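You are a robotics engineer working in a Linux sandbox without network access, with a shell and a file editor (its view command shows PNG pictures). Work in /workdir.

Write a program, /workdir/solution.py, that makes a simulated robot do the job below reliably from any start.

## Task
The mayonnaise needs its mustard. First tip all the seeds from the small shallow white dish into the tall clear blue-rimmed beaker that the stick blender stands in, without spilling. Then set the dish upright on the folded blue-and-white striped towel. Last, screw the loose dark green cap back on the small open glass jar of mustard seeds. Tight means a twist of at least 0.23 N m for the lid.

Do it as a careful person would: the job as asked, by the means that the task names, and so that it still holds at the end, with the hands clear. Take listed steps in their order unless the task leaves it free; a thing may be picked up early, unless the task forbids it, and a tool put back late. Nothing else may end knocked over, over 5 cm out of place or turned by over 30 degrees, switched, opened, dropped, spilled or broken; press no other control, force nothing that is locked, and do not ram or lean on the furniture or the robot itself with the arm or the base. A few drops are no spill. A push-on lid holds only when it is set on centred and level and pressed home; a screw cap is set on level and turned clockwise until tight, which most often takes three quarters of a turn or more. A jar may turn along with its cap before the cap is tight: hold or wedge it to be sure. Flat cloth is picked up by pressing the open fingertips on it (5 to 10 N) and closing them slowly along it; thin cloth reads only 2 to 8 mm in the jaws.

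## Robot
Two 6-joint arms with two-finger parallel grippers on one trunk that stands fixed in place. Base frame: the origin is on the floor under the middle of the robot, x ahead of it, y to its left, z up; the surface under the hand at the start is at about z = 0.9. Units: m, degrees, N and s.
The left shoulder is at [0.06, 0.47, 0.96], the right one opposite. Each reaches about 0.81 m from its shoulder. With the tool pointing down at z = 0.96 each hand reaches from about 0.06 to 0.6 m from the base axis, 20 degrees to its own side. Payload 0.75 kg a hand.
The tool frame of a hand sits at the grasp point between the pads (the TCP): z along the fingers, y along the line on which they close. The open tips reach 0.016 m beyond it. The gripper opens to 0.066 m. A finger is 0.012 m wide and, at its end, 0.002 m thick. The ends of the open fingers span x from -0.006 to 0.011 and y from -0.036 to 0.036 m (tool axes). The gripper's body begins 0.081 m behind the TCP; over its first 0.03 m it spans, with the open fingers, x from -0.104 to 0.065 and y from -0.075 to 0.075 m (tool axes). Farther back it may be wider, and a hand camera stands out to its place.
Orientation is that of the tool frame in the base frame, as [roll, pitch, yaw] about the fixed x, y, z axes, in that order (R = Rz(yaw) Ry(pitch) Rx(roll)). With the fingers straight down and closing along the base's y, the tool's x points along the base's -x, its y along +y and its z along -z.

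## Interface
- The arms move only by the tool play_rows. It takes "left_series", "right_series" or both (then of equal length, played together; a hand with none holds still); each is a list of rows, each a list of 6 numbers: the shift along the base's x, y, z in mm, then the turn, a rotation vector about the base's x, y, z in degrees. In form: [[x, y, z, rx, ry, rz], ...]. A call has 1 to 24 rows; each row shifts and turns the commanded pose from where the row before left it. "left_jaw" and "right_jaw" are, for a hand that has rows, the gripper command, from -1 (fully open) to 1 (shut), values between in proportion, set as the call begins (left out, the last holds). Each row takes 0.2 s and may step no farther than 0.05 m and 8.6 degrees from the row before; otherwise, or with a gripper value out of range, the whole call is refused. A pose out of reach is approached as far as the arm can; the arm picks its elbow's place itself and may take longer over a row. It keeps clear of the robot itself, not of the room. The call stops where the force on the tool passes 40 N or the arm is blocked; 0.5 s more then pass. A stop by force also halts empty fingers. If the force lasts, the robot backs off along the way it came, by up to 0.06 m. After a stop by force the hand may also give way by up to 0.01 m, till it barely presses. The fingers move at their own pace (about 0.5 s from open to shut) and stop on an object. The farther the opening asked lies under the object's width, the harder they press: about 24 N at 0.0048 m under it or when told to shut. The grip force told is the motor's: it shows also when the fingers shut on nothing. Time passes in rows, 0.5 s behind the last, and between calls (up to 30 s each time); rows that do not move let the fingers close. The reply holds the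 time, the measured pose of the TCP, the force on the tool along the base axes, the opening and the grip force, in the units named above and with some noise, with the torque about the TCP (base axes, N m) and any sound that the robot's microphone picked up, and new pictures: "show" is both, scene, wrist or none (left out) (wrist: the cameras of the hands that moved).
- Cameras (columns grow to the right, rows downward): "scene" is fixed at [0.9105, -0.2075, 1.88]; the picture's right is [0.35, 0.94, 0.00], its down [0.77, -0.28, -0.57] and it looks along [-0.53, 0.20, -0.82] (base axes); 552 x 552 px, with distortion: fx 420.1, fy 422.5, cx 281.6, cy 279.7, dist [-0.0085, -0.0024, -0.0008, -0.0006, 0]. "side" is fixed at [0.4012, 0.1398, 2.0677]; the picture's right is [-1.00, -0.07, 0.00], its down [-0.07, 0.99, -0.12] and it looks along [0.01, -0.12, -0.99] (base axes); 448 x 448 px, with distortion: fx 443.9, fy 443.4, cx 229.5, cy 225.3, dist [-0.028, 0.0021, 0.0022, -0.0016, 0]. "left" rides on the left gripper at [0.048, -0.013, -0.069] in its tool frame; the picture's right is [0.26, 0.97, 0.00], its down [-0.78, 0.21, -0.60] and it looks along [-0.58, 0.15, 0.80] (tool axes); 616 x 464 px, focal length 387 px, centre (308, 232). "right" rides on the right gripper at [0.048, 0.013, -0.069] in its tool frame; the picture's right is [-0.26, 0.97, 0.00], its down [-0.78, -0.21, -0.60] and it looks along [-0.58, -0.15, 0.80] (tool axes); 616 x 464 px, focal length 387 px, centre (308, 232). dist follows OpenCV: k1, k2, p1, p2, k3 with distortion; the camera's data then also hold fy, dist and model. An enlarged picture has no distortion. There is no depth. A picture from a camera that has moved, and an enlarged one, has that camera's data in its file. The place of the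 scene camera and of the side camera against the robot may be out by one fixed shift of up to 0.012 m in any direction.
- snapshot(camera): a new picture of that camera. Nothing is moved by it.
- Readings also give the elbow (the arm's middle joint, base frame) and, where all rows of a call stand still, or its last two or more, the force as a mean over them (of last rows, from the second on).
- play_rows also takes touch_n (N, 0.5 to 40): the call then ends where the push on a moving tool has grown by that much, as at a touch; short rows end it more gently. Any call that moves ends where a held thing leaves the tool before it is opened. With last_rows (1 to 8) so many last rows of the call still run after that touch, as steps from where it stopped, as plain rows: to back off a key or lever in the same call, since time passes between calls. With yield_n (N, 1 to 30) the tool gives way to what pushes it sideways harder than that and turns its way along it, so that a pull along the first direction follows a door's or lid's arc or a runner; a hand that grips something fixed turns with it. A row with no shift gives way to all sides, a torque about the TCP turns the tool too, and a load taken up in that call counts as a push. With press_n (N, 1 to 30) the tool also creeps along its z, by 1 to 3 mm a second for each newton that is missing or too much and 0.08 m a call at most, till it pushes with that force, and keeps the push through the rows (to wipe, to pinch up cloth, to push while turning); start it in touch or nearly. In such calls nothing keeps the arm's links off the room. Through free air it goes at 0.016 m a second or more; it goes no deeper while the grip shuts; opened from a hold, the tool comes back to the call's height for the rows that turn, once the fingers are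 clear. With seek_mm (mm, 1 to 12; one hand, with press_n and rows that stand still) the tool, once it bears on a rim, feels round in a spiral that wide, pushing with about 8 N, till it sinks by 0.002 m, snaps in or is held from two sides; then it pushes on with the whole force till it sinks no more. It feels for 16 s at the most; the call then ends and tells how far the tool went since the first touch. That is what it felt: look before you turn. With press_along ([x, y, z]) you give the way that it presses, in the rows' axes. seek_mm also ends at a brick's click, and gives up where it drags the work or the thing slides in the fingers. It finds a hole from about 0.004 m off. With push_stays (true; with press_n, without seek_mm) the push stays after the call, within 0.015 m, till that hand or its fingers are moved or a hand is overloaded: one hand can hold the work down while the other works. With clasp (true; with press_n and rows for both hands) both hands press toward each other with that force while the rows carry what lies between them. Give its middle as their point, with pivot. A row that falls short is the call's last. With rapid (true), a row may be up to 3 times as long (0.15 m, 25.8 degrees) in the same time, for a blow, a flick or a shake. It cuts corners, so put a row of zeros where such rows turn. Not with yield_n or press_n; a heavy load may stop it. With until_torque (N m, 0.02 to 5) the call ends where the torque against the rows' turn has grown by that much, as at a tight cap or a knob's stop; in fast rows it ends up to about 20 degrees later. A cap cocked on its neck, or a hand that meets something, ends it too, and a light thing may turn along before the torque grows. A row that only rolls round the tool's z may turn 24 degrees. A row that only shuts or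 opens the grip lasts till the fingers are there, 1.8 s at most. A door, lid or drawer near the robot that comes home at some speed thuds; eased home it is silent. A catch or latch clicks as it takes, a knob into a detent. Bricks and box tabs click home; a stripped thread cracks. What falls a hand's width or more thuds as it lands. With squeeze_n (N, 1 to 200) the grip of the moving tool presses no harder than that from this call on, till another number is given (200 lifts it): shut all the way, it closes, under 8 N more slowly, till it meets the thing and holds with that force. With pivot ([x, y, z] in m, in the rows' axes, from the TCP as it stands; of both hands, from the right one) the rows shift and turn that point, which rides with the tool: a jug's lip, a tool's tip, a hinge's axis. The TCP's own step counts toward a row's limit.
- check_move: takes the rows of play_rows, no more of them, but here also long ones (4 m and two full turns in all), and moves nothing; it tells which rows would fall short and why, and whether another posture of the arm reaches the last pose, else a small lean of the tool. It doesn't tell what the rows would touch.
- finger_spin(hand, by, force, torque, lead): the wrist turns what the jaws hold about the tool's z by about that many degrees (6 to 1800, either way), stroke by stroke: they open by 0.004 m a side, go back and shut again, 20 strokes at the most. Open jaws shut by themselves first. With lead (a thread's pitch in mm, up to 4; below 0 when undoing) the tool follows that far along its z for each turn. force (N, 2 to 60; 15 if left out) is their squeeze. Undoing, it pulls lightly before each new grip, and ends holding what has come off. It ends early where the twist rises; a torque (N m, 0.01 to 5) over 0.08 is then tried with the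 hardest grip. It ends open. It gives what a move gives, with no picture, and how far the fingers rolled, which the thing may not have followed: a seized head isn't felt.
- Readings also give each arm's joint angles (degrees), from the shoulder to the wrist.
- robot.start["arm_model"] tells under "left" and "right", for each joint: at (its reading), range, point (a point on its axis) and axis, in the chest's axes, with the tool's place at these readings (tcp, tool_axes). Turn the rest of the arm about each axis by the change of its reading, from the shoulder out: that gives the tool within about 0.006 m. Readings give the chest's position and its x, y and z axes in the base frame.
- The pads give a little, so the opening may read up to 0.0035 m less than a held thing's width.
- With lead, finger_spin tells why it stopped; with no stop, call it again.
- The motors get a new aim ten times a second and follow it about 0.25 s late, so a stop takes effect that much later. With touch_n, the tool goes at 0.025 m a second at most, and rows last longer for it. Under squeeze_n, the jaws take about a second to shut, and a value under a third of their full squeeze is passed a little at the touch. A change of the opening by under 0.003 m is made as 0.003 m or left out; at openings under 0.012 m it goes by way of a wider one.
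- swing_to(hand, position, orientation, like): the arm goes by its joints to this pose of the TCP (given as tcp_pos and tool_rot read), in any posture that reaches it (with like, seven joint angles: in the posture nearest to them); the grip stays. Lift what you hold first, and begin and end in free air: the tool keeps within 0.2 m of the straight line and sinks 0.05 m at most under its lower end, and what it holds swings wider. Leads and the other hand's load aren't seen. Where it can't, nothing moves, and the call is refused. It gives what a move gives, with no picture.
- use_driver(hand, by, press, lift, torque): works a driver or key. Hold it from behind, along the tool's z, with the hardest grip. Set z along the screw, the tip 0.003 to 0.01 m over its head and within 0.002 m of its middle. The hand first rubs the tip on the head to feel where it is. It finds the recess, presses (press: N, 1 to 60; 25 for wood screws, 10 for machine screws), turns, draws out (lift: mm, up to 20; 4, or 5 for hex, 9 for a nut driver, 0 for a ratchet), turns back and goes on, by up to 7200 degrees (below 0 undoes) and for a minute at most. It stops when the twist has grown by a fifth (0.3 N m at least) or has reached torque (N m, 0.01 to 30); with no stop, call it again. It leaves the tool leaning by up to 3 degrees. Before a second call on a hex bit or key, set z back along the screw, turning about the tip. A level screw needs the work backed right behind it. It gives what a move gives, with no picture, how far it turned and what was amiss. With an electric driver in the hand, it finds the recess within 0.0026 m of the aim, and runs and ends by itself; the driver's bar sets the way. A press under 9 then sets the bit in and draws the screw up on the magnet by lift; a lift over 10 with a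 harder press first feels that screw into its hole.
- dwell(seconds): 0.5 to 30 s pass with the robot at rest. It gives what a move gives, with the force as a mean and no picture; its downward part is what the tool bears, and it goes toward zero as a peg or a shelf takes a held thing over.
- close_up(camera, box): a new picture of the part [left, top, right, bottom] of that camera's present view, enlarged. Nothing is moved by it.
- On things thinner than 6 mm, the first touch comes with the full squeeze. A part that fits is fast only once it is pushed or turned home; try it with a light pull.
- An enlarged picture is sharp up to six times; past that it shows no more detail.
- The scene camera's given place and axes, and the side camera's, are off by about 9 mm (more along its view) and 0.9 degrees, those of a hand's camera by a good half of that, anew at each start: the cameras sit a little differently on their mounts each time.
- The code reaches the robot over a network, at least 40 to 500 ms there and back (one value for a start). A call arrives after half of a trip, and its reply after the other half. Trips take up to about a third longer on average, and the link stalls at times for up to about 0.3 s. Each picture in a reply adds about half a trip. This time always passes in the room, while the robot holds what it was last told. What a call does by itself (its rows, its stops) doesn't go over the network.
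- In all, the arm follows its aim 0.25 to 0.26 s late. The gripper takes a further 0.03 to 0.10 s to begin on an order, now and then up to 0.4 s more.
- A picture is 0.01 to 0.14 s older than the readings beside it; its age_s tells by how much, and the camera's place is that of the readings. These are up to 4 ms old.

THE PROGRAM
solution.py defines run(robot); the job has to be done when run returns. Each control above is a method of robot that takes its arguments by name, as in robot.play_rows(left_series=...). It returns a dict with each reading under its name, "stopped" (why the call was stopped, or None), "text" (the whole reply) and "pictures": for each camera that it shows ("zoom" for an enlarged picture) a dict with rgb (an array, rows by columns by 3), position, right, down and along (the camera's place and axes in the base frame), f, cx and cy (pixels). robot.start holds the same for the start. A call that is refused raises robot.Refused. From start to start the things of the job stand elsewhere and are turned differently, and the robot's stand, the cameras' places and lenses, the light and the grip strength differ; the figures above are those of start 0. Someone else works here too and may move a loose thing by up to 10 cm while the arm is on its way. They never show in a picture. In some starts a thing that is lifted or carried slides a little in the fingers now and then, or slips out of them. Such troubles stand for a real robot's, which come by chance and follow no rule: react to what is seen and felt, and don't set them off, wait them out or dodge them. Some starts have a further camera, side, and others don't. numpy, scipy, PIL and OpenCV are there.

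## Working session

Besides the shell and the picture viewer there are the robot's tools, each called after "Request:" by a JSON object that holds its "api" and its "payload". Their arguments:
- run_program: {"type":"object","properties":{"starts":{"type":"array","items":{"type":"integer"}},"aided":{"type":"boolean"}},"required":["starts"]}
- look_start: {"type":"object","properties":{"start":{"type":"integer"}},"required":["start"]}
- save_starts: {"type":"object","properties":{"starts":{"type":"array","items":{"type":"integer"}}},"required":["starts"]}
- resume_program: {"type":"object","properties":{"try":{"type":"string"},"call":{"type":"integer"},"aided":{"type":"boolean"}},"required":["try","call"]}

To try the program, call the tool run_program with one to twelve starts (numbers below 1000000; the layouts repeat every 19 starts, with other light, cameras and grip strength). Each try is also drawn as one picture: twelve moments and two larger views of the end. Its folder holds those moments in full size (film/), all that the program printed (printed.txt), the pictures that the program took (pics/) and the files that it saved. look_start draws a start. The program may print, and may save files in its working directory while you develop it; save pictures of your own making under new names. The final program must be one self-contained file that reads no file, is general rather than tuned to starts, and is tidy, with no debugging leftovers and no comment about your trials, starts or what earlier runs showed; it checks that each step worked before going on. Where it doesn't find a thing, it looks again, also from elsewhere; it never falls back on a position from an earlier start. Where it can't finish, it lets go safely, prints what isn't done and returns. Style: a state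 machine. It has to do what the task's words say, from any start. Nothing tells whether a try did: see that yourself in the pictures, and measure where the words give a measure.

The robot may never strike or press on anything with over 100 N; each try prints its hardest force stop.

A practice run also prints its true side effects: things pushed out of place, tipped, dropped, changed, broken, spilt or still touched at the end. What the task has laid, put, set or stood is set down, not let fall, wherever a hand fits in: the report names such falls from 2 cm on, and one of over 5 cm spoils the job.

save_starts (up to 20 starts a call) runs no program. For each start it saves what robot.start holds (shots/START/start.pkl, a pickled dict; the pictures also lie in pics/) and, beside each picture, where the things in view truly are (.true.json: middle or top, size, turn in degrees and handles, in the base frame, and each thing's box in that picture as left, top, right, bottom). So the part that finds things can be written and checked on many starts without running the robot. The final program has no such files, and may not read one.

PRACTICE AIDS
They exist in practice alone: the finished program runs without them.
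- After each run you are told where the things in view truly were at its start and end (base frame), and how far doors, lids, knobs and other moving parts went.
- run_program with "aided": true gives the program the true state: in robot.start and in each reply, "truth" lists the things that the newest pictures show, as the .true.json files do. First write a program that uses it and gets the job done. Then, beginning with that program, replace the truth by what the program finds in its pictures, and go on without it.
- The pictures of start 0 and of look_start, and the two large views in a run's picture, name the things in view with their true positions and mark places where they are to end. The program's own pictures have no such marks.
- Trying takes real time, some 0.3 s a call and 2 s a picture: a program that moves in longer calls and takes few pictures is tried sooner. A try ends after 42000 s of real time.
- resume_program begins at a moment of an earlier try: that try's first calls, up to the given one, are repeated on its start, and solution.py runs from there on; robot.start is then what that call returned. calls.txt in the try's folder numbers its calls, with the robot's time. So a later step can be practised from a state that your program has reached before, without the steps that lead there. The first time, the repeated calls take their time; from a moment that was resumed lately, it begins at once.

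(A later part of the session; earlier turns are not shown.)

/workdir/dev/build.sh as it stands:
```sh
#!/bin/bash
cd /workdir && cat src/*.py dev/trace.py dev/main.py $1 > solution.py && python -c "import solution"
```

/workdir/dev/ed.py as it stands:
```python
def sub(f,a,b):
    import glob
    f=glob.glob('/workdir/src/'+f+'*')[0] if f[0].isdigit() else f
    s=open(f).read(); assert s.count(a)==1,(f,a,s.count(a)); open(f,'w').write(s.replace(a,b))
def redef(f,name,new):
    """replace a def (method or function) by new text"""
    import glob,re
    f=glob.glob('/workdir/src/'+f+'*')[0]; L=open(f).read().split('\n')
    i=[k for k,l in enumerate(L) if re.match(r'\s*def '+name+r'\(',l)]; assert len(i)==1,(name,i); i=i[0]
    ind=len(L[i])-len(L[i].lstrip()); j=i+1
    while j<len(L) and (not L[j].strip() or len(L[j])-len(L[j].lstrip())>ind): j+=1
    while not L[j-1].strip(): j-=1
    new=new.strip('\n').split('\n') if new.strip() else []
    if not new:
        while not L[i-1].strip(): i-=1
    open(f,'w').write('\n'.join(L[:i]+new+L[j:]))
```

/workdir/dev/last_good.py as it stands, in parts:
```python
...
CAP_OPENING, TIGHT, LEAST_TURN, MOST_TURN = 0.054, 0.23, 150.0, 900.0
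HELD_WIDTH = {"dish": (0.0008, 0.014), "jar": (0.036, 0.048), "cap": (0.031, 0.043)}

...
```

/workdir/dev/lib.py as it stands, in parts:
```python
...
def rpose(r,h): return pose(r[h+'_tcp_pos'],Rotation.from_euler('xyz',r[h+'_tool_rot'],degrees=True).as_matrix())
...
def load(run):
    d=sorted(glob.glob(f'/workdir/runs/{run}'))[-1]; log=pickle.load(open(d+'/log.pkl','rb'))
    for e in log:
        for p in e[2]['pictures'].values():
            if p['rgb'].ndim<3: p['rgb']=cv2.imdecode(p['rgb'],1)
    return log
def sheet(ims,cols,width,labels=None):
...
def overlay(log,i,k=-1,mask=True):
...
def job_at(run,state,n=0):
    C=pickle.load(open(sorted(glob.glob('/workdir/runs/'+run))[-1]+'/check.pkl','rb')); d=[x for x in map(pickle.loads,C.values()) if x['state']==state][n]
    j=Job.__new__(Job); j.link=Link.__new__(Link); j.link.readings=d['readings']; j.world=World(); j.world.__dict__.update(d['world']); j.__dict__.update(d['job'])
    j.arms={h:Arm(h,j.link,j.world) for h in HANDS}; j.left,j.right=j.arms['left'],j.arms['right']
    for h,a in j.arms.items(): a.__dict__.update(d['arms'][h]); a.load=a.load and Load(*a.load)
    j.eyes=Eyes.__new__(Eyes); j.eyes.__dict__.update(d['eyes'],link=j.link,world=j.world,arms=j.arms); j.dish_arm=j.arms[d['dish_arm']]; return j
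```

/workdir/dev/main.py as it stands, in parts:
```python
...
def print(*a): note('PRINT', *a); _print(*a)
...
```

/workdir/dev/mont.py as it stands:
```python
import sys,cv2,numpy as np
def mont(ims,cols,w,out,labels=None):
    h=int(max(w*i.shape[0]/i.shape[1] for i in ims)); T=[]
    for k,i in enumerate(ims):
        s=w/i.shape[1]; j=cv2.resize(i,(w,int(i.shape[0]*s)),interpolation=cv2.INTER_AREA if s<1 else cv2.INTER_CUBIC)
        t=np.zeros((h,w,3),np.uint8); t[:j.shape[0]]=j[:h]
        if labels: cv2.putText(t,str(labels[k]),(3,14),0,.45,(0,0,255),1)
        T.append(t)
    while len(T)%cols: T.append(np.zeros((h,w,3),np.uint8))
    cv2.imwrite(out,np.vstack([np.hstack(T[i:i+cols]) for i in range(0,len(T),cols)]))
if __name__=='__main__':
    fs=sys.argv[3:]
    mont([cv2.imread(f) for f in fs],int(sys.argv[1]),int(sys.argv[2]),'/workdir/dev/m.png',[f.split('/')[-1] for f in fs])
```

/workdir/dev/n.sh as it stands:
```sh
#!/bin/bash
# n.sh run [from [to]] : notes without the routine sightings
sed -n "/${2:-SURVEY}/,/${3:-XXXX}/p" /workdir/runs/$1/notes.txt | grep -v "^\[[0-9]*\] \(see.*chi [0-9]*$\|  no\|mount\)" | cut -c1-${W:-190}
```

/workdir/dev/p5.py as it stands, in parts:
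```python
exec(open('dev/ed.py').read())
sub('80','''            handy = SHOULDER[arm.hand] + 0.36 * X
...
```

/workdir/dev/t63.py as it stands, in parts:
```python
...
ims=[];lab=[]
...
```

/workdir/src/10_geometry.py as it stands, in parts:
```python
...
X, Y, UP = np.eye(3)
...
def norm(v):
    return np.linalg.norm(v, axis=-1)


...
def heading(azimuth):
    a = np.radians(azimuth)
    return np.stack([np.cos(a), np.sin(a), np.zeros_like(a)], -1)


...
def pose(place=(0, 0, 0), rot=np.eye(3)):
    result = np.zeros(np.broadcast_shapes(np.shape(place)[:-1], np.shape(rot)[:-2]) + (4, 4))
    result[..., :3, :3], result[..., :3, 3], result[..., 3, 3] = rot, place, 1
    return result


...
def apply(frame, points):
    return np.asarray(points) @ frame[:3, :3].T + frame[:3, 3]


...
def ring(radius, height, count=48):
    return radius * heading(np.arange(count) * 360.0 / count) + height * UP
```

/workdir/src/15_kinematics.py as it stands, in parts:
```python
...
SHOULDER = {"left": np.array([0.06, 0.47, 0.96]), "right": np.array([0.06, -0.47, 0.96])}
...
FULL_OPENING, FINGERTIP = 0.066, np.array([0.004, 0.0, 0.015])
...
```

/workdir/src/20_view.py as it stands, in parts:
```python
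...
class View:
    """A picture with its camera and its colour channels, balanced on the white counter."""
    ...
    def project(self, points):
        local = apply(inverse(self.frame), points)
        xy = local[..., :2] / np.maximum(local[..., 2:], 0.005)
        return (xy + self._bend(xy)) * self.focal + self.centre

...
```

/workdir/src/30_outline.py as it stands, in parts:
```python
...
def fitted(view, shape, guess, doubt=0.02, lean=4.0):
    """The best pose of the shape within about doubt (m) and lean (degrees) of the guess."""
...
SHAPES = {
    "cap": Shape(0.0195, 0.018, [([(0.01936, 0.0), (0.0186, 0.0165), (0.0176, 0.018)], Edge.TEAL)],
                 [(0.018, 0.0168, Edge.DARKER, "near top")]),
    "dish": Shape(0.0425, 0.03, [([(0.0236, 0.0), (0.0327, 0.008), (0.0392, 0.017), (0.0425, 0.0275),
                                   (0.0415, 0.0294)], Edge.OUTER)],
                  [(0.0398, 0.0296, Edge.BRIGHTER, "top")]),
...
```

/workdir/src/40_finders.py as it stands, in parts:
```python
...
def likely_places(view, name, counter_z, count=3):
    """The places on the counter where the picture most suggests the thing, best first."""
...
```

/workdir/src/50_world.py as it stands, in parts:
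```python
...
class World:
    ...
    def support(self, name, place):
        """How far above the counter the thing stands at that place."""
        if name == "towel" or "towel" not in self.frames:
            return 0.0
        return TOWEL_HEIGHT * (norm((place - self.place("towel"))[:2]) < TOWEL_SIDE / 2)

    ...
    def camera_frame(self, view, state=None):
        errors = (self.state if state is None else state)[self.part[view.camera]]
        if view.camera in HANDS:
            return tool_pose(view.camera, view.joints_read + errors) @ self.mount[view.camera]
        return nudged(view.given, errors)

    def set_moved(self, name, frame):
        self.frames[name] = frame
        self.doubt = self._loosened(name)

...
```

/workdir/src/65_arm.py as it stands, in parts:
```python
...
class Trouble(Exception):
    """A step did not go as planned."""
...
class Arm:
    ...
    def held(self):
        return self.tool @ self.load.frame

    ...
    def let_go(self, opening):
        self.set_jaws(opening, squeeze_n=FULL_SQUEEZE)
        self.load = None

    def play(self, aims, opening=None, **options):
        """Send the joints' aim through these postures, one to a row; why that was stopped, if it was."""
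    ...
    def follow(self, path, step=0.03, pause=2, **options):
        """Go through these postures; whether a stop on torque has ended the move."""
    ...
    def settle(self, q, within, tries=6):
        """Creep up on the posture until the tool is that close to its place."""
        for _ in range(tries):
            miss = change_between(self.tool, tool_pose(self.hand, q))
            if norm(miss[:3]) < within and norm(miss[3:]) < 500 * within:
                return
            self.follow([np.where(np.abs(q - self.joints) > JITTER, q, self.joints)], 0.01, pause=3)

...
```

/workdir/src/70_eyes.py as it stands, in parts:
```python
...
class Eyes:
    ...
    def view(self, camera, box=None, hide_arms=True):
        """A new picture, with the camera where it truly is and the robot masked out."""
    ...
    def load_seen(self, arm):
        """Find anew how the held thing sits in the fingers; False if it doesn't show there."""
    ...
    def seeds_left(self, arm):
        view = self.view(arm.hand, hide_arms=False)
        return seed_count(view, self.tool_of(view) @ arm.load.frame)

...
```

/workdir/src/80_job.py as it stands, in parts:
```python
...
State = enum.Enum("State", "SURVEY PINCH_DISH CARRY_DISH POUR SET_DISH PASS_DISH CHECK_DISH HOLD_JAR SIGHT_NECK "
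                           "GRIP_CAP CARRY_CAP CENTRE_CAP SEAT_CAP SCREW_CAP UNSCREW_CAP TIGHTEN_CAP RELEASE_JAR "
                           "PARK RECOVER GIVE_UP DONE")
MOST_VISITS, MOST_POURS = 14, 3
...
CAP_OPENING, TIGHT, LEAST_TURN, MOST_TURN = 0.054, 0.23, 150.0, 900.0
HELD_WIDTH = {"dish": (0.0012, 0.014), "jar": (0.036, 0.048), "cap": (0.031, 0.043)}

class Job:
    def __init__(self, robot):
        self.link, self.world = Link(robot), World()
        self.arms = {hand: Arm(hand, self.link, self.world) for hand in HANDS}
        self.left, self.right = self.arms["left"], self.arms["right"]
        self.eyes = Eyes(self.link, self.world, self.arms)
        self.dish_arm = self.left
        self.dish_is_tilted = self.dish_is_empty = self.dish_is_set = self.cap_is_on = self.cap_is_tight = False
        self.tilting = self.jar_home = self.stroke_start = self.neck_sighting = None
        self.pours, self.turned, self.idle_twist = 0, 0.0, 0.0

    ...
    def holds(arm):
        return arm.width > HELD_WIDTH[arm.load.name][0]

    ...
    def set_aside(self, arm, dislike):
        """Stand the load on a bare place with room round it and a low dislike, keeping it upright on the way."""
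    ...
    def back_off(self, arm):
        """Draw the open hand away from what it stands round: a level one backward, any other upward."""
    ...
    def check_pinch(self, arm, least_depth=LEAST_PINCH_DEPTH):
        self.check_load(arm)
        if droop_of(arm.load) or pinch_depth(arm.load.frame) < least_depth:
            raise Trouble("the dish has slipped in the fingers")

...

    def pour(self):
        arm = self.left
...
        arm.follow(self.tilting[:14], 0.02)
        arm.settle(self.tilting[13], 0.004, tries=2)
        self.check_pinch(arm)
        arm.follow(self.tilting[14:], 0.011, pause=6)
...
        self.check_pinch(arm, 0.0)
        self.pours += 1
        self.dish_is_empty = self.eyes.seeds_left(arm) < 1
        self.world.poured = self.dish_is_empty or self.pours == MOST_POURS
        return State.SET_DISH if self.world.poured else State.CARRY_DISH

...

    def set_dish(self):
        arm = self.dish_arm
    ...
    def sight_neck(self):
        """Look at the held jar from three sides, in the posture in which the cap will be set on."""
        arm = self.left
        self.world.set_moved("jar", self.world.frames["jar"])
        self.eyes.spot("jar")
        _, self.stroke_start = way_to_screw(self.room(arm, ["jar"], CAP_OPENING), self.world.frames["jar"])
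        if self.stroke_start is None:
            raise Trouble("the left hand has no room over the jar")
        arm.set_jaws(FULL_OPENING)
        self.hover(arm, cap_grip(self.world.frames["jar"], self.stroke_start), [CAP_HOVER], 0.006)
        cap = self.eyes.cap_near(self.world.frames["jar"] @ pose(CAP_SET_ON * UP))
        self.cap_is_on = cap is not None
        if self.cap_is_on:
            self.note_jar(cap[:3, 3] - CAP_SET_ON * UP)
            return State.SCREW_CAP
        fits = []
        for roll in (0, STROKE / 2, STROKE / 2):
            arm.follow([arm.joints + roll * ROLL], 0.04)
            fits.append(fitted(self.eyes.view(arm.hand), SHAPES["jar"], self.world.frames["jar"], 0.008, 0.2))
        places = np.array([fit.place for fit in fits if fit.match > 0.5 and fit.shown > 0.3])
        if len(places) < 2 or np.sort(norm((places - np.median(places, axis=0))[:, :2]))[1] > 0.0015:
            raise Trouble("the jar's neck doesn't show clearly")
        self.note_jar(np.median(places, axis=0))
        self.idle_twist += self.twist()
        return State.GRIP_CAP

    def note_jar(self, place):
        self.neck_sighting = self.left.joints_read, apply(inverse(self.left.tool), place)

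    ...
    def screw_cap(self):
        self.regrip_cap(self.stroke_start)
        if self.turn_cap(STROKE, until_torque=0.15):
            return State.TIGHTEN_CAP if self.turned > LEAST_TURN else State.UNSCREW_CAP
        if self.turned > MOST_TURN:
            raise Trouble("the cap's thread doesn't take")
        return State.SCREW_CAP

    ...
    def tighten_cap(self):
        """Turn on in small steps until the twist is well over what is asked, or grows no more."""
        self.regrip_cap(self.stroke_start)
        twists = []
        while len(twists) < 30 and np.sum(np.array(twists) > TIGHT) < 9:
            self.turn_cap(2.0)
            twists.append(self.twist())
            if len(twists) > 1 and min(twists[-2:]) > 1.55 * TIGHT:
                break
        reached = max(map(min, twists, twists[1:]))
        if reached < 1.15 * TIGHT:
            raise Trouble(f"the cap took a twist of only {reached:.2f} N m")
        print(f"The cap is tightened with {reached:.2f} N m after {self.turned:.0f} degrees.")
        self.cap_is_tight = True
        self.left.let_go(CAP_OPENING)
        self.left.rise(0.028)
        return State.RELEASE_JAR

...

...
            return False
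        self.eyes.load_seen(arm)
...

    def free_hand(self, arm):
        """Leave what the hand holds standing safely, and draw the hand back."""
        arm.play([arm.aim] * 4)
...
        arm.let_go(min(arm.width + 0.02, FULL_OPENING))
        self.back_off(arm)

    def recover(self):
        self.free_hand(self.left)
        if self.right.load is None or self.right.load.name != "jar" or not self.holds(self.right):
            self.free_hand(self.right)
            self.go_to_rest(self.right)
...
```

View /workdir/dev/m.png

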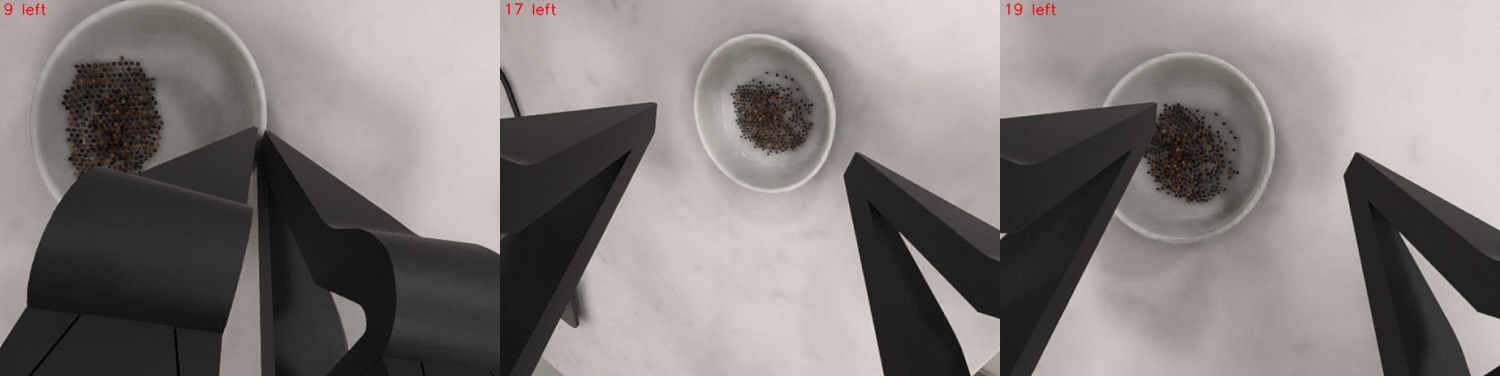

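```bash
cd /workdir && cat > dev/p6.py <<'EOF'
exec(open('dev/ed.py').read())
sub('80','"dish": (0.0008, 0.014)','"dish": (0.0012, 0.014)')
redef('80','pour','''
    def pour(self):
        arm = self.left
        self.dish_is_tilted = True
        arm.follow(self.tilting[:14], 0.02)
        arm.settle(self.tilting[13], 0.004, tries=2)
        self.check_pinch(arm)
        arm.follow(self.tilting[14:], 0.011, pause=6)
        self.tilt_back()
        self.check_pinch(arm, 0.0)
        self.pours += 1
        self.dish_is_empty = self.eyes.seeds_left(arm) < 1
        self.world.poured = self.dish_is_empty or self.pours == MOST_POURS
        return State.SET_DISH if self.world.poured else State.CARRY_DISH

    def tilt_back(self):
        reached = norm(self.tilting - self.left.joints).argmin()
        self.left.follow(self.tilting[reached::-1], 0.03)
        self.dish_is_tilted = False
''')
sub('80','self.dish_is_empty = self.dish_is_set = self.cap_is_on','self.dish_is_tilted = self.dish_is_empty = self.dish_is_set = self.cap_is_on')
redef('80','free_hand','''
    def free_hand(self, arm):
        """Leave what the hand holds standing safely, and draw the hand back."""
        arm.play([arm.aim] * 4)
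        if self.dish_is_tilted:
            self.tilt_back()
        if arm.load is not None:
            name = arm.load.name
            if self.holds(arm) and name != "jar" and not (name == "cap" and self.cap_is_on):
                self.eyes.load_seen(arm)
            place, handy = arm.held[:3, 3], SHOULDER[arm.hand] + 0.36 * X
            self.world.set_moved(name, pose([*place[:2], self.world.counter_z]))
            if self.holds(arm) and self.is_lifted(arm):
                self.set_aside(arm, lambda places: norm(places - handy) + 0.7 * norm(places - place))
        arm.let_go(min(arm.width + 0.02, FULL_OPENING))
        self.back_off(arm)
''')
redef('80','free_hand','''
    def is_lifted(self, arm):
        """Whether the hand's load would fall if it were let go."""
        name = arm.load.name
        if not self.holds(arm) or name == "jar" or (name == "cap" and self.cap_is_on):
            return False
        self.eyes.load_seen(arm)
        return arm.held[2, 3] > self.world.counter_z + self.world.support(name, arm.held[:3, 3]) + 0.006

    def free_hand(self, arm):
        """Leave what the hand holds standing safely, and draw the hand back."""
        arm.play([arm.aim] * 4)
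        if self.dish_is_tilted:
            self.tilt_back()
        if arm.load is not None:
            place, handy = arm.held[:3, 3], SHOULDER[arm.hand] + 0.36 * X
            self.world.set_moved(arm.load.name, pose([*place[:2], self.world.counter_z]))
            if self.is_lifted(arm):
                self.set_aside(arm, lambda places: norm(places - handy) + 0.7 * norm(places - place))
        arm.let_go(min(arm.width + 0.02, FULL_OPENING))
        self.back_off(arm)
''')
EOF
python dev/p6.py && dev/build.sh && cat > dev/t66.py <<'EOF'
exec(open('/workdir/dev/lib.py').read())
import os,time
rng=np.random.default_rng(0)
for d in sorted(glob.glob('/workdir/runs/018*')):
    run=os.path.basename(d); log=load(run)
    C=pickle.load(open(d+'/check.pkl','rb')); 
    k=[k for k,b in C.items() if pickle.loads(b)['state']=='PARK'][0]; j=job_at(run,'PARK')
    out=[]
    for i,e in list(enumerate(log))[k:]:
        if e[0]=='snapshot' and e[1]['camera'] in('scene','side'):
            c=e[1]['camera']; v=View(e[2]['pictures'][c],c); v.frame=j.world.camera_frame(v); p=j.world.place('dish')
            for a in range(0,360,90):
                g=p+0.1*heading(a+rng.uniform(90)); g[2]=j.world.counter_z; t=time.time()
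                f=fitted(v,SHAPES['dish'],pose(g),0.12,1.0); out.append(f'{c} m{f.match:.2f} {norm((f.place-p)[:2])*1e3:.0f}')
            break
    print(run,out,round(time.time()-t,1))
    j=job_at(run,'PINCH_DISH'); out=[]
    for c in('scene','side'):
        if c in log[0][2]['pictures']:
            v=View(log[0][2]['pictures'][c],c); v.frame=j.world.camera_frame(v); p=j.world.place('dish')
            m=np.zeros(v.grey.shape,np.uint8); cv2.fillConvexPoly(m,cv2.convexHull(v.project(p+ring(.027,.008)).astype(np.int32)),1)
            pic=dict(log[0][2]['pictures'][c]); pic['rgb']=cv2.inpaint(pic['rgb'],m,2,cv2.INPAINT_TELEA); fr=v.frame; v=View(pic,c); v.frame=fr
            for a in range(0,360,90):
                g=p+0.1*heading(a+rng.uniform(90))
                f=fitted(v,SHAPES['dish'],pose(g),0.12,1.0); out.append(f'{c} m{f.match:.2f} {norm((f.place-p)[:2])*1e3:.0f}')
    print('   ',out)
EOF
python dev/t66.py 2>&1 | tail -20
```

```text
Traceback (most recent call last):
  File "/workdir/dev/t66.py", line 13, in <module>
    g=p+0.1*heading(a+rng.uniform(90)); g[2]=j.world.counter_z; t=time.time()
                      ~~~~~~~~~~~^^^^
  File "numpy/random/_generator.pyx", line 1098, in numpy.random._generator.Generator.uniform
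  File "numpy/random/_common.pyx", line 635, in numpy.random._common.cont
  File "numpy/random/_common.pyx", line 433, in numpy.random._common.check_constraint
ValueError: high - low < 0
```

```bash
cd /workdir && sed -i 's/rng.uniform(90)/rng.uniform(0,90)/g' dev/t66.py && python dev/t66.py 2>&1 | tail -20
```

```text
018_start11 ['scene m0.65 18', 'scene m0.64 15', 'scene m0.65 16', 'scene m0.64 20'] 0.1
    ['scene m0.84 18', 'scene m0.85 17', 'scene m0.84 18', 'scene m0.85 18', 'side m0.92 10', 'side m0.92 10', 'side m0.92 10', 'side m0.92 10']
018_start14 ['scene m0.69 4', 'scene m0.69 3', 'scene m0.70 5', 'scene m0.70 5'] 0.1
    ['scene m0.87 19', 'scene m0.87 18', 'scene m0.87 19', 'scene m0.87 20', 'side m0.94 9', 'side m0.94 9', 'side m0.94 9', 'side m0.94 9']
018_start15 ['scene m0.75 6', 'scene m0.75 6', 'scene m0.76 5', 'scene m0.76 6'] 0.1
    ['scene m0.76 22', 'scene m0.76 21', 'scene m0.77 20', 'scene m0.77 21', 'side m0.64 44', 'side m0.58 12', 'side m0.64 43', 'side m0.64 43']
018_start16 ['scene m0.77 8', 'scene m0.77 8', 'scene m0.78 8', 'scene m0.78 8'] 0.1
    ['scene m0.84 17', 'scene m0.83 17', 'scene m0.83 17', 'scene m0.83 17', 'side m0.83 6', 'side m0.85 6', 'side m0.86 5', 'side m0.83 6']
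018_start17 ['scene m0.81 0', 'scene m0.81 0', 'scene m0.80 1', 'scene m0.80 1'] 0.1
    ['scene m0.69 21', 'scene m0.69 22', 'scene m0.69 19', 'scene m0.69 19', 'side m0.77 15', 'side m0.78 15', 'side m0.78 15', 'side m0.77 15']
018_start18 ['scene m0.62 16', 'scene m0.51 92', 'scene m0.63 15', 'scene m0.64 17'] 0.1
    ['scene m0.71 27', 'scene m0.70 23', 'scene m0.70 24', 'scene m0.71 28', 'side m0.57 30', 'side m0.66 27', 'side m0.58 31', 'side m0.65 27']
018_start6 ['scene m0.79 19', 'scene m0.80 21', 'scene m0.81 22', 'scene m0.80 21'] 0.1
    ['scene m0.75 26', 'scene m0.73 28', 'scene m0.74 36', 'scene m0.73 28', 'side m0.52 25', 'side m0.84 15', 'side m0.83 15', 'side m0.84 14']
018_start8 ['scene m0.77 12', 'scene m0.77 12', 'scene m0.76 12', 'scene m0.76 12'] 0.1
    ['scene m0.78 23', 'scene m0.77 24', 'scene m0.78 22', 'scene m0.78 22', 'side m0.81 15', 'side m0.81 15', 'side m0.81 15', 'side m0.81 15']
```

```bash
cd /workdir && cat > dev/p7.py <<'EOF'
exec(open('dev/ed.py').read())
redef('70','guesses','''
    def guesses(self, name, view):
        """Where to look for the thing: where it was last, then where its colours or its outline show."""
        places = likely_places(view, name, self.world.counter_z, 5)
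        if name not in self.world.frames:
            return places
        last = self.world.place(name)
        if name == "dish" and view.camera in self.fixed:
            eye = view.frame[:3, 3]
            sight = apply(fitted(view, SHAPES[name], pose(last), 0.12, 1.0).frame, 0.02 * UP) - eye
            places.insert(0, eye + sight * (last[2] + 0.02 - eye[2]) / sight[2] - 0.02 * UP)
        farthest = 0.6 if name == "cap" else 0.2
        return [last] + [place for place in places if 0.015 < norm(place - last) < farthest]
''')
EOF
python dev/p7.py && dev/build.sh; dev/n.sh 018_start14 SIGHT_NECK SCREW_CAP | cut -c1-220; grep -n "SIGHT_NECK" -A3 runs/018_start14/notes.txt | cut -c1-160 | head -30;  dev/n.sh 018_start8 GRIP_CAP | cut -c1-240
```

```text
[114] ===== SIGHT_NECK t 184.800
[120] not on jar m0.82 s1.00 [ 1.2 -0.3 71.6] tilt 1.6 turned 0 | true [64. 78.  0.] tilt 0 rel yaw 53 jar yaw -143 tilt 0 z 0.95
[126] PRINT SIGHT_NECK: the jar's neck doesn't show clearly
[126] ===== RECOVER t 201.600
[128] ===== SIGHT_NECK t 205.300
[136] not on jar m0.79 s1.00 [ 1.8  0.7 70.7] tilt 1.9 turned 0 | true [64. 77.  0.] tilt 0 rel yaw 52 jar yaw -142 tilt 0 z 0.95
[142] PRINT SIGHT_NECK: the jar's neck doesn't show clearly
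[142] ===== RECOVER t 224.200
[144] ===== SIGHT_NECK t 227.800
[151] not on jar m0.58 s1.00 [-6.6  2.7 85.5] tilt 8.6 turned 0 | true [63. 77.  0.] tilt 0 rel yaw 52 jar yaw -142 tilt 0 z 0.95
[157] twist 0.03(52,-142)
[157] ===== GRIP_CAP t 245.000
[173] held cap m1.00 s0.78 w38.1 F23 [ 1.4  0.2 19.5] [0.415 0.201 0.939] tilt 1 | [0.418, 0.201, 0.936] yaw -90 tilt 0
[173] ===== CARRY_CAP t 268.800
[175] held cap m1.00 s0.78 w38.1 F23 [ 1.2  0.2 19.7] [0.352 0.121 1.029] tilt 1 | [0.356, 0.121, 1.027] yaw 10 tilt 2
[175] ===== CENTRE_CAP t 274.600
[179] cap at [  0.1   0.2 104.4] m0.99 tilt 0 in hand [ 1.2  0.2 19.7] | true [  0.  -1. 104.] tilt 1 rel yaw 152 jar yaw -142 tilt 0 z 0.95
[180] mouth [ 0.2 -1.2] clear 0.75 jar m0.93 s0.39 [0.1 0.1] z 0.9025
[184] cap at [  0.3  -0.  103.8] m1.00 tilt 0 in hand [ 1.2  0.2 19.7] | true [  0.   0. 104.] tilt 1 rel yaw 152 jar yaw -142 tilt 0 z 0.95
[185] mouth [0.  0.2] clear 0.69 jar m0.95 s0.41 [0.2 0.1] z 0.9025
[185] ===== SEAT_CAP t 285.900
[187] cap at [ -0.5   0.9 100.4] m0.99 tilt 1 in hand [ 1.3  0.2 19.7] | true [ -1.   1. 100.] tilt 1 rel yaw 152 jar yaw -142 tilt 0 z 0.95
[187] stir 1.700
[189] cap at [ -0.6   1.5 100.3] m0.99 tilt 1 in hand [ 1.2  0.2 19.7] | true [ -1.   2. 100.] tilt 1 rel yaw 152 jar yaw -142 tilt 0 z 0.95
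[189] stir 3.200
[191] cap at [ -1.1   2.  100.5] m0.99 tilt 1 in hand [ 1.2  0.2 19.7] | true [ -1.   2. 100.] tilt 1 rel yaw 152 jar yaw -142 tilt 0 z 0.95
[192] ===== CENTRE_CAP t 301.700
[196] cap at [  0.6   0.2 101.5] m1.00 tilt 0 in hand [ 1.2  0.2 19.7] | true [  0.   0. 102.] tilt 1 rel yaw 152 jar yaw -142 tilt 0 z 0.95
[197] mouth [ 0.2 -0.2] clear 0.63 jar m0.96 s0.41 [0.3 0.2] z 0.9028
[197] ===== SEAT_CAP t 306.700
[199] cap at [ 0.8 -0.9 99.8] m0.99 tilt 1 in hand [ 1.2  0.2 19.7] | true [  1.  -1. 100.] tilt 1 rel yaw 152 jar yaw -142 tilt 0 z 0.95
[199] stir 1.700
[201] cap at [-0.6 -0.1 99.4] m0.97 tilt 1 in hand [ 1.3  0.2 19.7] | true [  0.   0. 100.] tilt 0 rel yaw 152 jar yaw -142 tilt 0 z 0.95
[201] stir 3.200
[203] cap at [ -1.4   0.8 100.2] m0.99 tilt 0 in hand [ 1.3  0.2 19.7] | true [  0.   1. 101.] tilt 0 rel yaw 152 jar yaw -142 tilt 0 z 0.95
[204] ===== CENTRE_CAP t 322.400
[208] cap at [ -0.9  -0.8 100.6] m0.98 tilt 0 in hand [ 1.2  0.2 19.7] | true [  0.  -1. 101.] tilt 1 rel yaw 152 jar yaw -142 tilt 0 z 0.95
[209] mouth [ 0.  -1.4] clear 0.65 jar m0.94 s0.39 [0.2 0.2] z 0.9026
[211] cap at [ -0.2  -0.1 104.3] m1.00 tilt 0 in hand [ 1.2  0.2 19.7] | true [  0.   1. 105.] tilt 1 rel yaw 152 jar yaw -142 tilt 0 z 0.95
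[212] mouth [-0.2  0.2] clear 0.69 jar m0.95 s0.40 [0.1 0. ] z 0.9023
[212] ===== SEAT_CAP t 329.800
[214] cap at [ 0.3  0.5 99.5] m0.99 tilt 0 in hand [ 1.2  0.3 19.7] | true [  1.   1. 100.] tilt 0 rel yaw 152 jar yaw -142 tilt 0 z 0.95
[214] stir 1.700
[216] cap at [ 0.2  0.4 99.4] m0.99 tilt 1 in hand [ 1.3  0.2 19.7] | true [  1.   1. 100.] tilt 0 rel yaw 152 jar yaw -142 tilt 0 z 0.95
[216] stir 3.200
[218] cap at [-0.3  0.8 99.4] m0.99 tilt 0 in hand [ 1.3  0.2 19.7] | true [  0.   1. 100.] tilt 0 rel yaw 152 jar yaw -142 tilt 0 z 0.95
[219] ===== CENTRE_CAP t 345.600
[221] cap at [ -0.3  -0.4 103.9] m1.00 tilt 0 in hand [ 1.3  0.2 19.7] | true [  0.   0. 104.] tilt 0 rel yaw 152 jar yaw -142 tilt 0 z 0.95
[222] mouth [ 0.  -0.4] clear 0.71 jar m0.93 s0.40 [0.1 0. ] z 0.9024
[222] ===== SEAT_CAP t 347.100
[224] cap at [-0.1 -0.6 95. ] m0.96 tilt 0 in hand [ 1.3  0.2 19.7] | true [ 0.  0. 95.] tilt 0 rel yaw 152 jar yaw -142 tilt 0 z 0.95
[226] cap at [ 0.   0.2 88.4] m0.96 tilt 0 in hand [ 1.4  0.2 19.8] | true [ 0.  0. 89.] tilt 0 rel yaw 151 jar yaw -141 tilt 0 z 0.95
[226] ===== SCREW_CAP t 352.100
55:[114] ===== SIGHT_NECK t 184.800
56-[116] see jar scene m0.89 s0.76 c0.74 [-0.9 -0.7] chi 1
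57-[120] not on jar m0.82 s1.00 [ 1.2 -0.3 71.6] tilt 1.6 turned 0 | true [64. 78.  0.] tilt 0 rel yaw 53 jar yaw -143 tilt 0 z 0.95
58:[126] PRINT SIGHT_NECK: the jar's neck doesn't show clearly
59-[126] ===== RECOVER t 201.600
60:[128] ===== SIGHT_NECK t 205.300
61-[130]   no jar scene m0.95 s0.22 c0.00 [ 0.7 -2.8] 
62-[132]   no jar side m0.42 s0.15 c0.00 [36.3 -8.8] 
63-[136] not on jar m0.79 s1.00 [ 1.8  0.7 70.7] tilt 1.9 turned 0 | true [64. 77.  0.] tilt 0 rel yaw 52 jar yaw -142 tilt 0 z 0.95
64:[142] PRINT SIGHT_NECK: the jar's neck doesn't show clearly
65-[142] ===== RECOVER t 224.200
66:[144] ===== SIGHT_NECK t 227.800
67-[146]   no jar scene m0.95 s0.22 c0.00 [ 0.5 -3.3] 
68-[148]   no jar side m0.24 s0.29 c0.00 [-32.4 -31.8] 
69-[151] not on jar m0.58 s1.00 [-6.6  2.7 85.5] tilt 8.6 turned 0 | true [63. 77.  0.] tilt 0 rel yaw 52 jar yaw -142 tilt 0 z 0.95
[100] ===== GRIP_CAP t 174.700
[113] held cap m1.00 s0.77 w37.4 F23 [ 2.4  0.  20.6] [0.42  0.202 0.938] tilt 1 | [0.421, 0.2, 0.936] yaw -90 tilt 0
[113] ===== CARRY_CAP t 196.800
[115] held cap m1.00 s0.76 w37.4 F23 [ 2.   0.1 20.8] [0.337 0.13  1.029] tilt 1 | [0.338, 0.128, 1.027] yaw 21 tilt 2
[115] ===== CENTRE_CAP t 203.000
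[118] cap at [  0.7  -0.3 103.2] m1.00 tilt 0 in hand [ 2.   0.1 20.9] | true [  1.  -1. 103.] tilt 0 rel yaw 1 jar yaw 20 tilt 0 z 0.95
[119] mouth [ 0.4 -0.4] clear 0.55 jar m0.89 s0.35 [0.5 0.5] z 0.9006
[119] ===== SEAT_CAP t 207.600
[121] cap at [-0.2  0.6 92.4] m0.99 tilt 0 in hand [ 2.   0.1 20.9] | true [ 0.  0. 92.] tilt 0 rel yaw 1 jar yaw 20 tilt 0 z 0.95
[123] cap at [ 0.1 -0.3 88.5] m0.97 tilt 0 in hand [ 1.9  0.2 20.9] | true [ 0.  0. 89.] tilt 0 rel yaw 1 jar yaw 20 tilt 0 z 0.95
[123] ===== SCREW_CAP t 213.600
[126] on jar m0.95 s1.00 [-0.1 -0.2 88.5] tilt 0.4 turned 0 | true [ 0.  0. 89.] tilt 0 rel yaw 1 jar yaw 20 tilt 0 z 0.95
[132] ===== SCREW_CAP t 237.100
[135] on jar m0.99 s1.00 [-0.6  0.  87.8] tilt 0.7 turned 120 | true [ 1.  0. 88.] tilt 0 rel yaw -118 jar yaw 20 tilt 0 z 0.95
[142] STOPPED play_rows stopped in row 4 (left hand): the torque grew by the amount asked; the commanded pose is now the measured one
[142] ===== UNSCREW_CAP t 258.000
[145] on jar m0.85 s0.98 [ 0.2 -1.1 87.7] tilt 1.4 turned 124 | true [ 0.  0. 88.] tilt 0 rel yaw -123 jar yaw 20 tilt 0 z 0.95
[151] ===== UNSCREW_CAP t 283.200
[154] on jar m0.87 s0.97 [ 1.4  0.4 88.6] tilt 0.8 turned 4 | true [ 1.  0. 89.] tilt 1 rel yaw -3 jar yaw 20 tilt 1 z 0.95
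[162] ===== SCREW_CAP t 311.500
[165] on jar m0.98 s1.00 [ 0.7 -0.6 88.6] tilt 1.0 turned 0 | true [ 1.  0. 89.] tilt 0 rel yaw 117 jar yaw 20 tilt 0 z 0.95
[173] ===== SCREW_CAP t 338.400
[176] on jar m0.95 s1.00 [ 3.8 -1.8 87.5] tilt 2.1 turned 120 | true [ 2. -1. 88.] tilt 2 rel yaw -2 jar yaw 20 tilt 2 z 0.95
[184] STOPPED play_rows stopped in row 3 (left hand): the torque grew by the amount asked; the commanded pose is now the measured one
[184] ===== UNSCREW_CAP t 362.100
[187] on jar m0.85 s1.00 [-4.   2.1 87.7] tilt 0.6 turned 121 | true [ 1.  0. 88.] tilt 1 rel yaw -3 jar yaw 20 tilt 1 z 0.95
[194] ===== UNSCREW_CAP t 388.200
[197] not on jar m0.38 s0.97 [-0.2 -3.1 91. ] tilt 14.9 turned 1 | true [ 1.  0. 89.] tilt 0 rel yaw 117 jar yaw 20 tilt 0 z 0.95
[197] PRINT UNSCREW_CAP: the cap doesn't show on the jar
[197] ===== RECOVER t 394.800
[200] ===== SIGHT_NECK t 401.300
[207] on jar m0.92 s1.00 [ 1.7 -3.1 88.5] tilt 0.6 turned 1 | true [ 0.  0. 89.] tilt 0 rel yaw 117 jar yaw 20 tilt 0 z 0.95
[207] ===== SCREW_CAP t 417.200
[210] on jar m0.95 s1.00 [-0.  -0.1 89.2] tilt 0.7 turned 1 | true [ 0.  0. 89.] tilt 0 rel yaw 117 jar yaw 20 tilt 0 z 0.95
[217] ===== SCREW_CAP t 442.800
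[220] on jar m0.97 s1.00 [-0.6  0.  87.7] tilt 1.3 turned 121 | true [ 1.  0. 87.] tilt 0 rel yaw -3 jar yaw 20 tilt 0 z 0.95
[228] ===== SCREW_CAP t 472.900
[231] on jar m0.95 s1.00 [ 1.6 -0.6 86.4] tilt 1.4 turned 242 | true [ 0.  1. 86.] tilt 1 rel yaw -122 jar yaw 20 tilt 1 z 0.95
[238] STOPPED play_rows stopped in row 9 (left hand): the torque grew by the amount asked; the commanded pose is now the measured one
[238] ===== TIGHTEN_CAP t 496.600
[241] on jar m0.94 s1.00 [-0.7 -2.  85.8] tilt 0.9 turned 271 | true [ 1.  0. 86.] tilt 1 rel yaw -148 jar yaw 16 tilt 1 z 0.95
[249] twist 0.24(-149,16) 0.24(-151,16) 0.18(-152,15) 0.16(-152,13) 0.23(-153,12) 0.29(-155,12) 0.34(-157,12) 0.38(-157,11) 0.38(-159,11)
[257] PRINT The cap is tightened with 0.38 N m after 288 degrees.
[259] ===== RELEASE_JAR t 536.300
[263] ===== PARK t 547.500
[269] PRINT Done: tipping all the seeds into the beaker.
[269] PRINT Done: setting the dish on the towel.
[269] PRINT Done: screwing the cap tight.
[272] END 
   dish [0.38, -0.111, 0.932] yaw -5 tilt 0 
   jar [0.341, 0.122, 0.95] yaw 12 tilt 0 
   cap [0.341, 0.122, 0.995] yaw -147 tilt 0 
   beaker [0.643, 0.228, 0.977] yaw -90 tilt 0 
   towel [0.376, -0.109, 0.908] yaw 155 tilt 0
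```

```bash
cd /workdir && grep -l seek_mm dev/*.py runs/*/solution.py 2>/dev/null | head; cat > dev/t67.py <<'EOF'
exec(open('/workdir/dev/lib.py').read())
import os
for d in sorted(glob.glob('/workdir/runs/'+sys.argv[1])):
    log=pickle.load(open(d+'/log.pkl','rb')); out=[]; prev=None
    for i,(c,k,r,_) in enumerate(log):
        if 'left_moment' not in r: continue
        tw=-np.array(r['left_moment'])@rpose(r,'left')[:3,2]
        if 'until_torque' in k: out.append(f"[{i}] {prev[0]:.2f}>{tw:.2f} {r['left_joint angles'][6]-prev[1]:.0f}"+(' STOP' if r['stopped'] else ''))
        prev=tw,r['left_joint angles'][6]
    print(os.path.basename(d),' '.join(out))
EOF
python dev/t67.py '01[678]*' | cut -c1-260; for r in runs/018*; do echo $r $(grep -c "== SEAT_CAP" $r/notes.txt) $(grep -c "stir" $r/notes.txt); done
```

```text
dev/e7.py
dev/e9.py
runs/009_start3/solution.py
runs/009_start8/solution.py
runs/010_start1/solution.py
runs/010_start3/solution.py
runs/010_start8/solution.py
runs/011_start1/solution.py
runs/011_start10/solution.py
runs/011_start7/solution.py
016_start0 [238] 0.01>0.10 -91 [239] 0.10>0.06 -29 [248] -0.00>0.07 -91 [249] 0.07>0.09 -29 [258] -0.00>-0.13 -12 STOP
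016_start3 
016_start4 
016_start9 [159] -0.02>0.07 -91 [160] 0.07>0.08 -29 [167] 0.05>0.02 -91 [168] 0.02>0.10 -29 [176] -0.02>-0.29 -27 STOP
017_start0 [242] 0.01>0.05 -91 [243] 0.05>0.08 -29 [253] -0.02>0.10 -91 [254] 0.10>0.07 -29 [262] -0.02>-0.14 -11 STOP
017_start3 [367] -0.06>0.07 -91 [368] 0.07>0.10 -29 [376] -0.02>-0.08 -78 STOP
017_start4 [259] -0.01>0.08 -91 [260] 0.08>0.04 -29 [270] 0.03>0.05 -91 [271] 0.05>0.06 -29 [281] -0.07>-0.28 -33 STOP
017_start9 [155] -0.01>0.10 -91 [156] 0.10>0.09 -28 [163] -0.01>0.08 -91 [164] 0.08>0.11 -28 [171] 0.04>-0.25 -30 STOP
018_start11 [168] 0.05>0.08 -91 [169] 0.08>0.09 -28 [180] 0.05>0.06 -90 [181] 0.06>0.06 -29 [192] -0.00>-0.16 -14 STOP
018_start14 [234] -0.01>0.06 -91 [235] 0.06>0.10 -29 [246] -0.01>0.08 -91 [247] 0.08>0.06 -29 [256] -0.04>-0.25 -10 STOP
018_start15 [139] -0.04>0.08 -91 [140] 0.08>0.09 -29 [148] 0.01>0.13 -91 [149] 0.13>0.07 -29 [158] -0.02>-0.25 -16 STOP
018_start16 [462] 0.01>0.03 -90 [463] 0.03>-0.10 -26 STOP [496] -0.00>0.10 -91 [497] 0.10>0.04 -29 [508] 0.03>0.08 -91 [509] 0.08>0.07 -29 [520] 0.01>-0.23 -13 STOP
018_start17 [150] -0.01>0.12 -91 [151] 0.12>0.10 -29 [159] -0.00>0.08 -91 [160] 0.08>0.07 -29 [170] -0.02>-0.26 -12 STOP
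018_start18 [168] 0.01>0.13 -90 [169] 0.13>0.10 -29 [178] -0.01>0.09 -90 [179] 0.09>0.13 -29 [190] -0.00>-0.31 -11 STOP
018_start6 [198] 0.02>0.11 -91 [199] 0.11>0.14 -28 [208] -0.01>0.06 -91 [209] 0.06>0.09 -28 [219] 0.00>-0.27 -11 STOP
018_start8 [131] -0.01>0.08 -91 [132] 0.08>0.09 -29 [142] 0.03>-0.13 -4 STOP [172] -0.00>0.07 -91 [173] 0.07>0.12 -29 [184] -0.06>-0.09 -2 STOP [216] 0.00>0.06 -91 [217] 0.06>0.03 -29 [227] 0.04>0.09 -91 [228] 0.09>0.09 -29 [238] -0.06>-0.19 -30 STOP
runs/018_start11 1 0
runs/018_start14 4 6
runs/018_start15 1 0
runs/018_start16 1 0
runs/018_start17 1 2
runs/018_start18 1 2
runs/018_start6 1 0
runs/018_start8 1 0
```

```bash
cd /workdir && cat > dev/fits.py <<'EOF'
exec(open('/workdir/dev/lib.py').read())
log=load(sys.argv[1]); ims=[];lab=[]
for i in range(int(sys.argv[2]),int(sys.argv[3])+1):
    for k,f in enumerate(log[i][3].get('fits',[])):
        if len(sys.argv)>4 and f[0]!=sys.argv[4]: continue
        print(i,f[0],log[i][1].get('camera'),f'm{f[5]:.2f} s{f[6]:.2f}',(f[4][:3,3]*1e3).round(1),np.degrees(f[4][:2,2]).round(1))
        ims.append(overlay(log,i,k)); lab.append(f'{i} m{f[5]:.2f}')
sheet(ims[:9],3,500,lab)
EOF
python dev/fits.py 018_start14 121 126 jar
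```

```text
122 jar left m0.98 s0.54 [353.  120.8 900.8] [0. 0.]
124 jar left m0.56 s0.63 [360.1 111.5 895.2] [0.1 0. ]
126 jar left m0.61 s0.55 [351.5 121.8 899.4] [0. 0.]
```

View /workdir/dev/m.png

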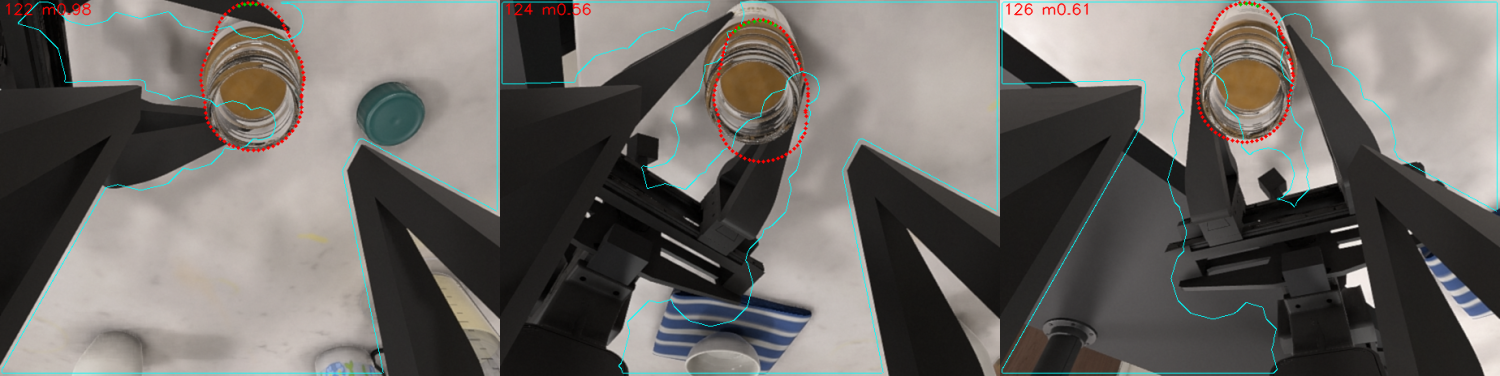

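```bash
cd /workdir && for r in runs/01[5678]*; do echo $r $(grep -E "held cap|cap at" $r/notes.txt | sed -E 's/.*(F[0-9]+|in hand) \[ *([-0-9.]+) +([-0-9.]+) +([-0-9.]+) *\].*/\4/' | cut -d. -f1 | uniq | tr '\n' ' '); done; sed -n '/def seat_cap/,/def regrip/p' runs/011_start1/solution.py | head -40; grep -h "seek\|felt\|spiral" runs/01[01]*/notes.txt | cut -c1-250 | head
```

```text
runs/015_start0
runs/015_start1
runs/015_start2
runs/015_start3
runs/015_start4
runs/015_start9
runs/016_start0 19 20
runs/016_start3 18
runs/016_start4
runs/016_start9 16 17
runs/017_start0 19 20
runs/017_start3 19 18 19
runs/017_start4 19
runs/017_start9 19 20
runs/018_start11 20
runs/018_start14 19
runs/018_start15 19
runs/018_start16 20 21 22 21 22 20
runs/018_start17 19 20
runs/018_start18 21
runs/018_start6 19 20
runs/018_start8 20
    def seat_cap(self):
        arm = self.left
        neck = self.world.frames["jar"] @ pose(0.1 * UP)
        away = azimuth_of(self.right.tool[:3, 2])
        hover = shifted(cap_grip(neck, away - 90), 0.02 * UP)
        arm.travel(self.room(arm), postures(arm.hand, hover)[0])
        self.check_load(arm)
        held = arm.tool @ arm.load.frame
        seat = pose(neck[:3, 3], turn_onto(held[:3, 2], neck[:3, 2]) @ held[:3, :3]) @ inverse(arm.load.frame)
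        arm.move(shifted(seat, 0.006 * UP), 0.006, within=0.001)
        self.check_load(arm)
        return State.SCREW_CAP

    def screw_cap(self):
        return State.DONE

    def recover(self):
        for arm in self.arms.values():
            if arm.load is not None and arm.width < 0.0015:
                name, last = arm.load.name, arm.tool @ arm.load.frame
                arm.load = None
                self.world.set_moved(name, pose([*last[:2, 3], self.world.counter_z]))
            if arm.load is None and arm.tool[2, 3] < self.world.counter_z + 0.08:
                arm.set_jaws(max(arm.width, PINCH_OPENING))
                arm.move(shifted(arm.tool, 0.05 * UP), 0.012, tries=0)
        if not self.dish_is_set:
            return State.PINCH_DISH if self.dish_arm.load is None else State.GIVE_UP
        if self.right.load is None:
            return State.HOLD_JAR
        return State.GRIP_CAP if self.left.load is None else State.GIVE_UP

    def give_up(self):
        return State.DONE


def run(robot):
    Job(robot).run()

# ---- development tracing (not part of the final program) ----
import pickle, time, traceback
[168] seek t 313.100 tool [0.2907 0.0157 1.0108] spin -39.000 w 0.038 F [ 16.2 -26.3  19.2] [ 0.15 -0.25  0.07] cap [0.284, 0.018, 0.998] yaw -84 tilt 1 jar [0.285, 0.017, 0.95] yaw -152 tilt 1 ["left joints allow a turn about the tool's z of: [210.0
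[117] seek t 172.700 tool [0.3725 0.0797 1.0093] spin -21.000 w 0.038 F [ 2.9 -5.4  4.1] [-0.08 -0.03 -0.03] cap [0.373, 0.084, 1.001] yaw -86 tilt 18 jar [0.37, 0.085, 0.95] yaw 85 tilt 0 ["left joints allow a turn about the tool's z of: [190.0, -15grep: runs/015_start0/notes.txt: No such file or directory
grep: runs/015_start1/notes.txt: No such file or directory
grep: runs/015_start2/notes.txt: No such file or directory
grep: runs/015_start3/notes.txt: No such file or directory
grep: runs/015_start4/notes.txt: No such file or directory
grep: runs/015_start9/notes.txt: No such file or directory
```

```bash
cd /workdir && cat > dev/p8.py <<'EOF'
exec(open('dev/ed.py').read())
sub('80','''        places = np.array([fit.place for fit in fits if fit.match > 0.5 and fit.shown > 0.3])
        if len(places) < 2 or np.sort(norm((places - np.median(places, axis=0))[:, :2]))[1] > 0.0015:
            raise Trouble("the jar's neck doesn't show clearly")
        self.note_jar(np.median(places, axis=0))
''','''        fits = [fit for fit in fits if fit.match > 0.6 and fit.shown > 0.3]
        if not fits:
            raise Trouble("the jar's neck doesn't show clearly")
        best = max(fits, key=lambda fit: fit.match)
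        self.note_jar(np.median([fit.place for fit in fits if norm((fit.place - best.place)[:2]) < 0.0015], axis=0))
''')
sub('80','''            return State.TIGHTEN_CAP if self.turned > LEAST_TURN else State.UNSCREW_CAP
''','''            return State.TIGHTEN_CAP
''')
sub('80','''            raise Trouble(f"the cap took a twist of only {reached:.2f} N m")
''','''            return State.SCREW_CAP
        if self.turned < LEAST_TURN:
            return State.UNSCREW_CAP
''')
EOF
python dev/p8.py && dev/build.sh; python dev/fits.py 018_start8 176 210 cap
```

```text
176 cap left m0.95 s1.00 [344.  126.1 989. ] [ 1.7 -1.2]
187 cap left m0.85 s1.00 [340.3 128.1 989.2] [-0.3 -0.5]
197 cap left m0.38 s0.97 [340.1 124.9 992.5] [ -9.6 -11.2]
207 cap left m0.92 s1.00 [340.9 127.8 990.4] [0.1 0.6]
210 cap left m0.95 s1.00 [340.9 127.7 990.6] [0.  0.7]
```

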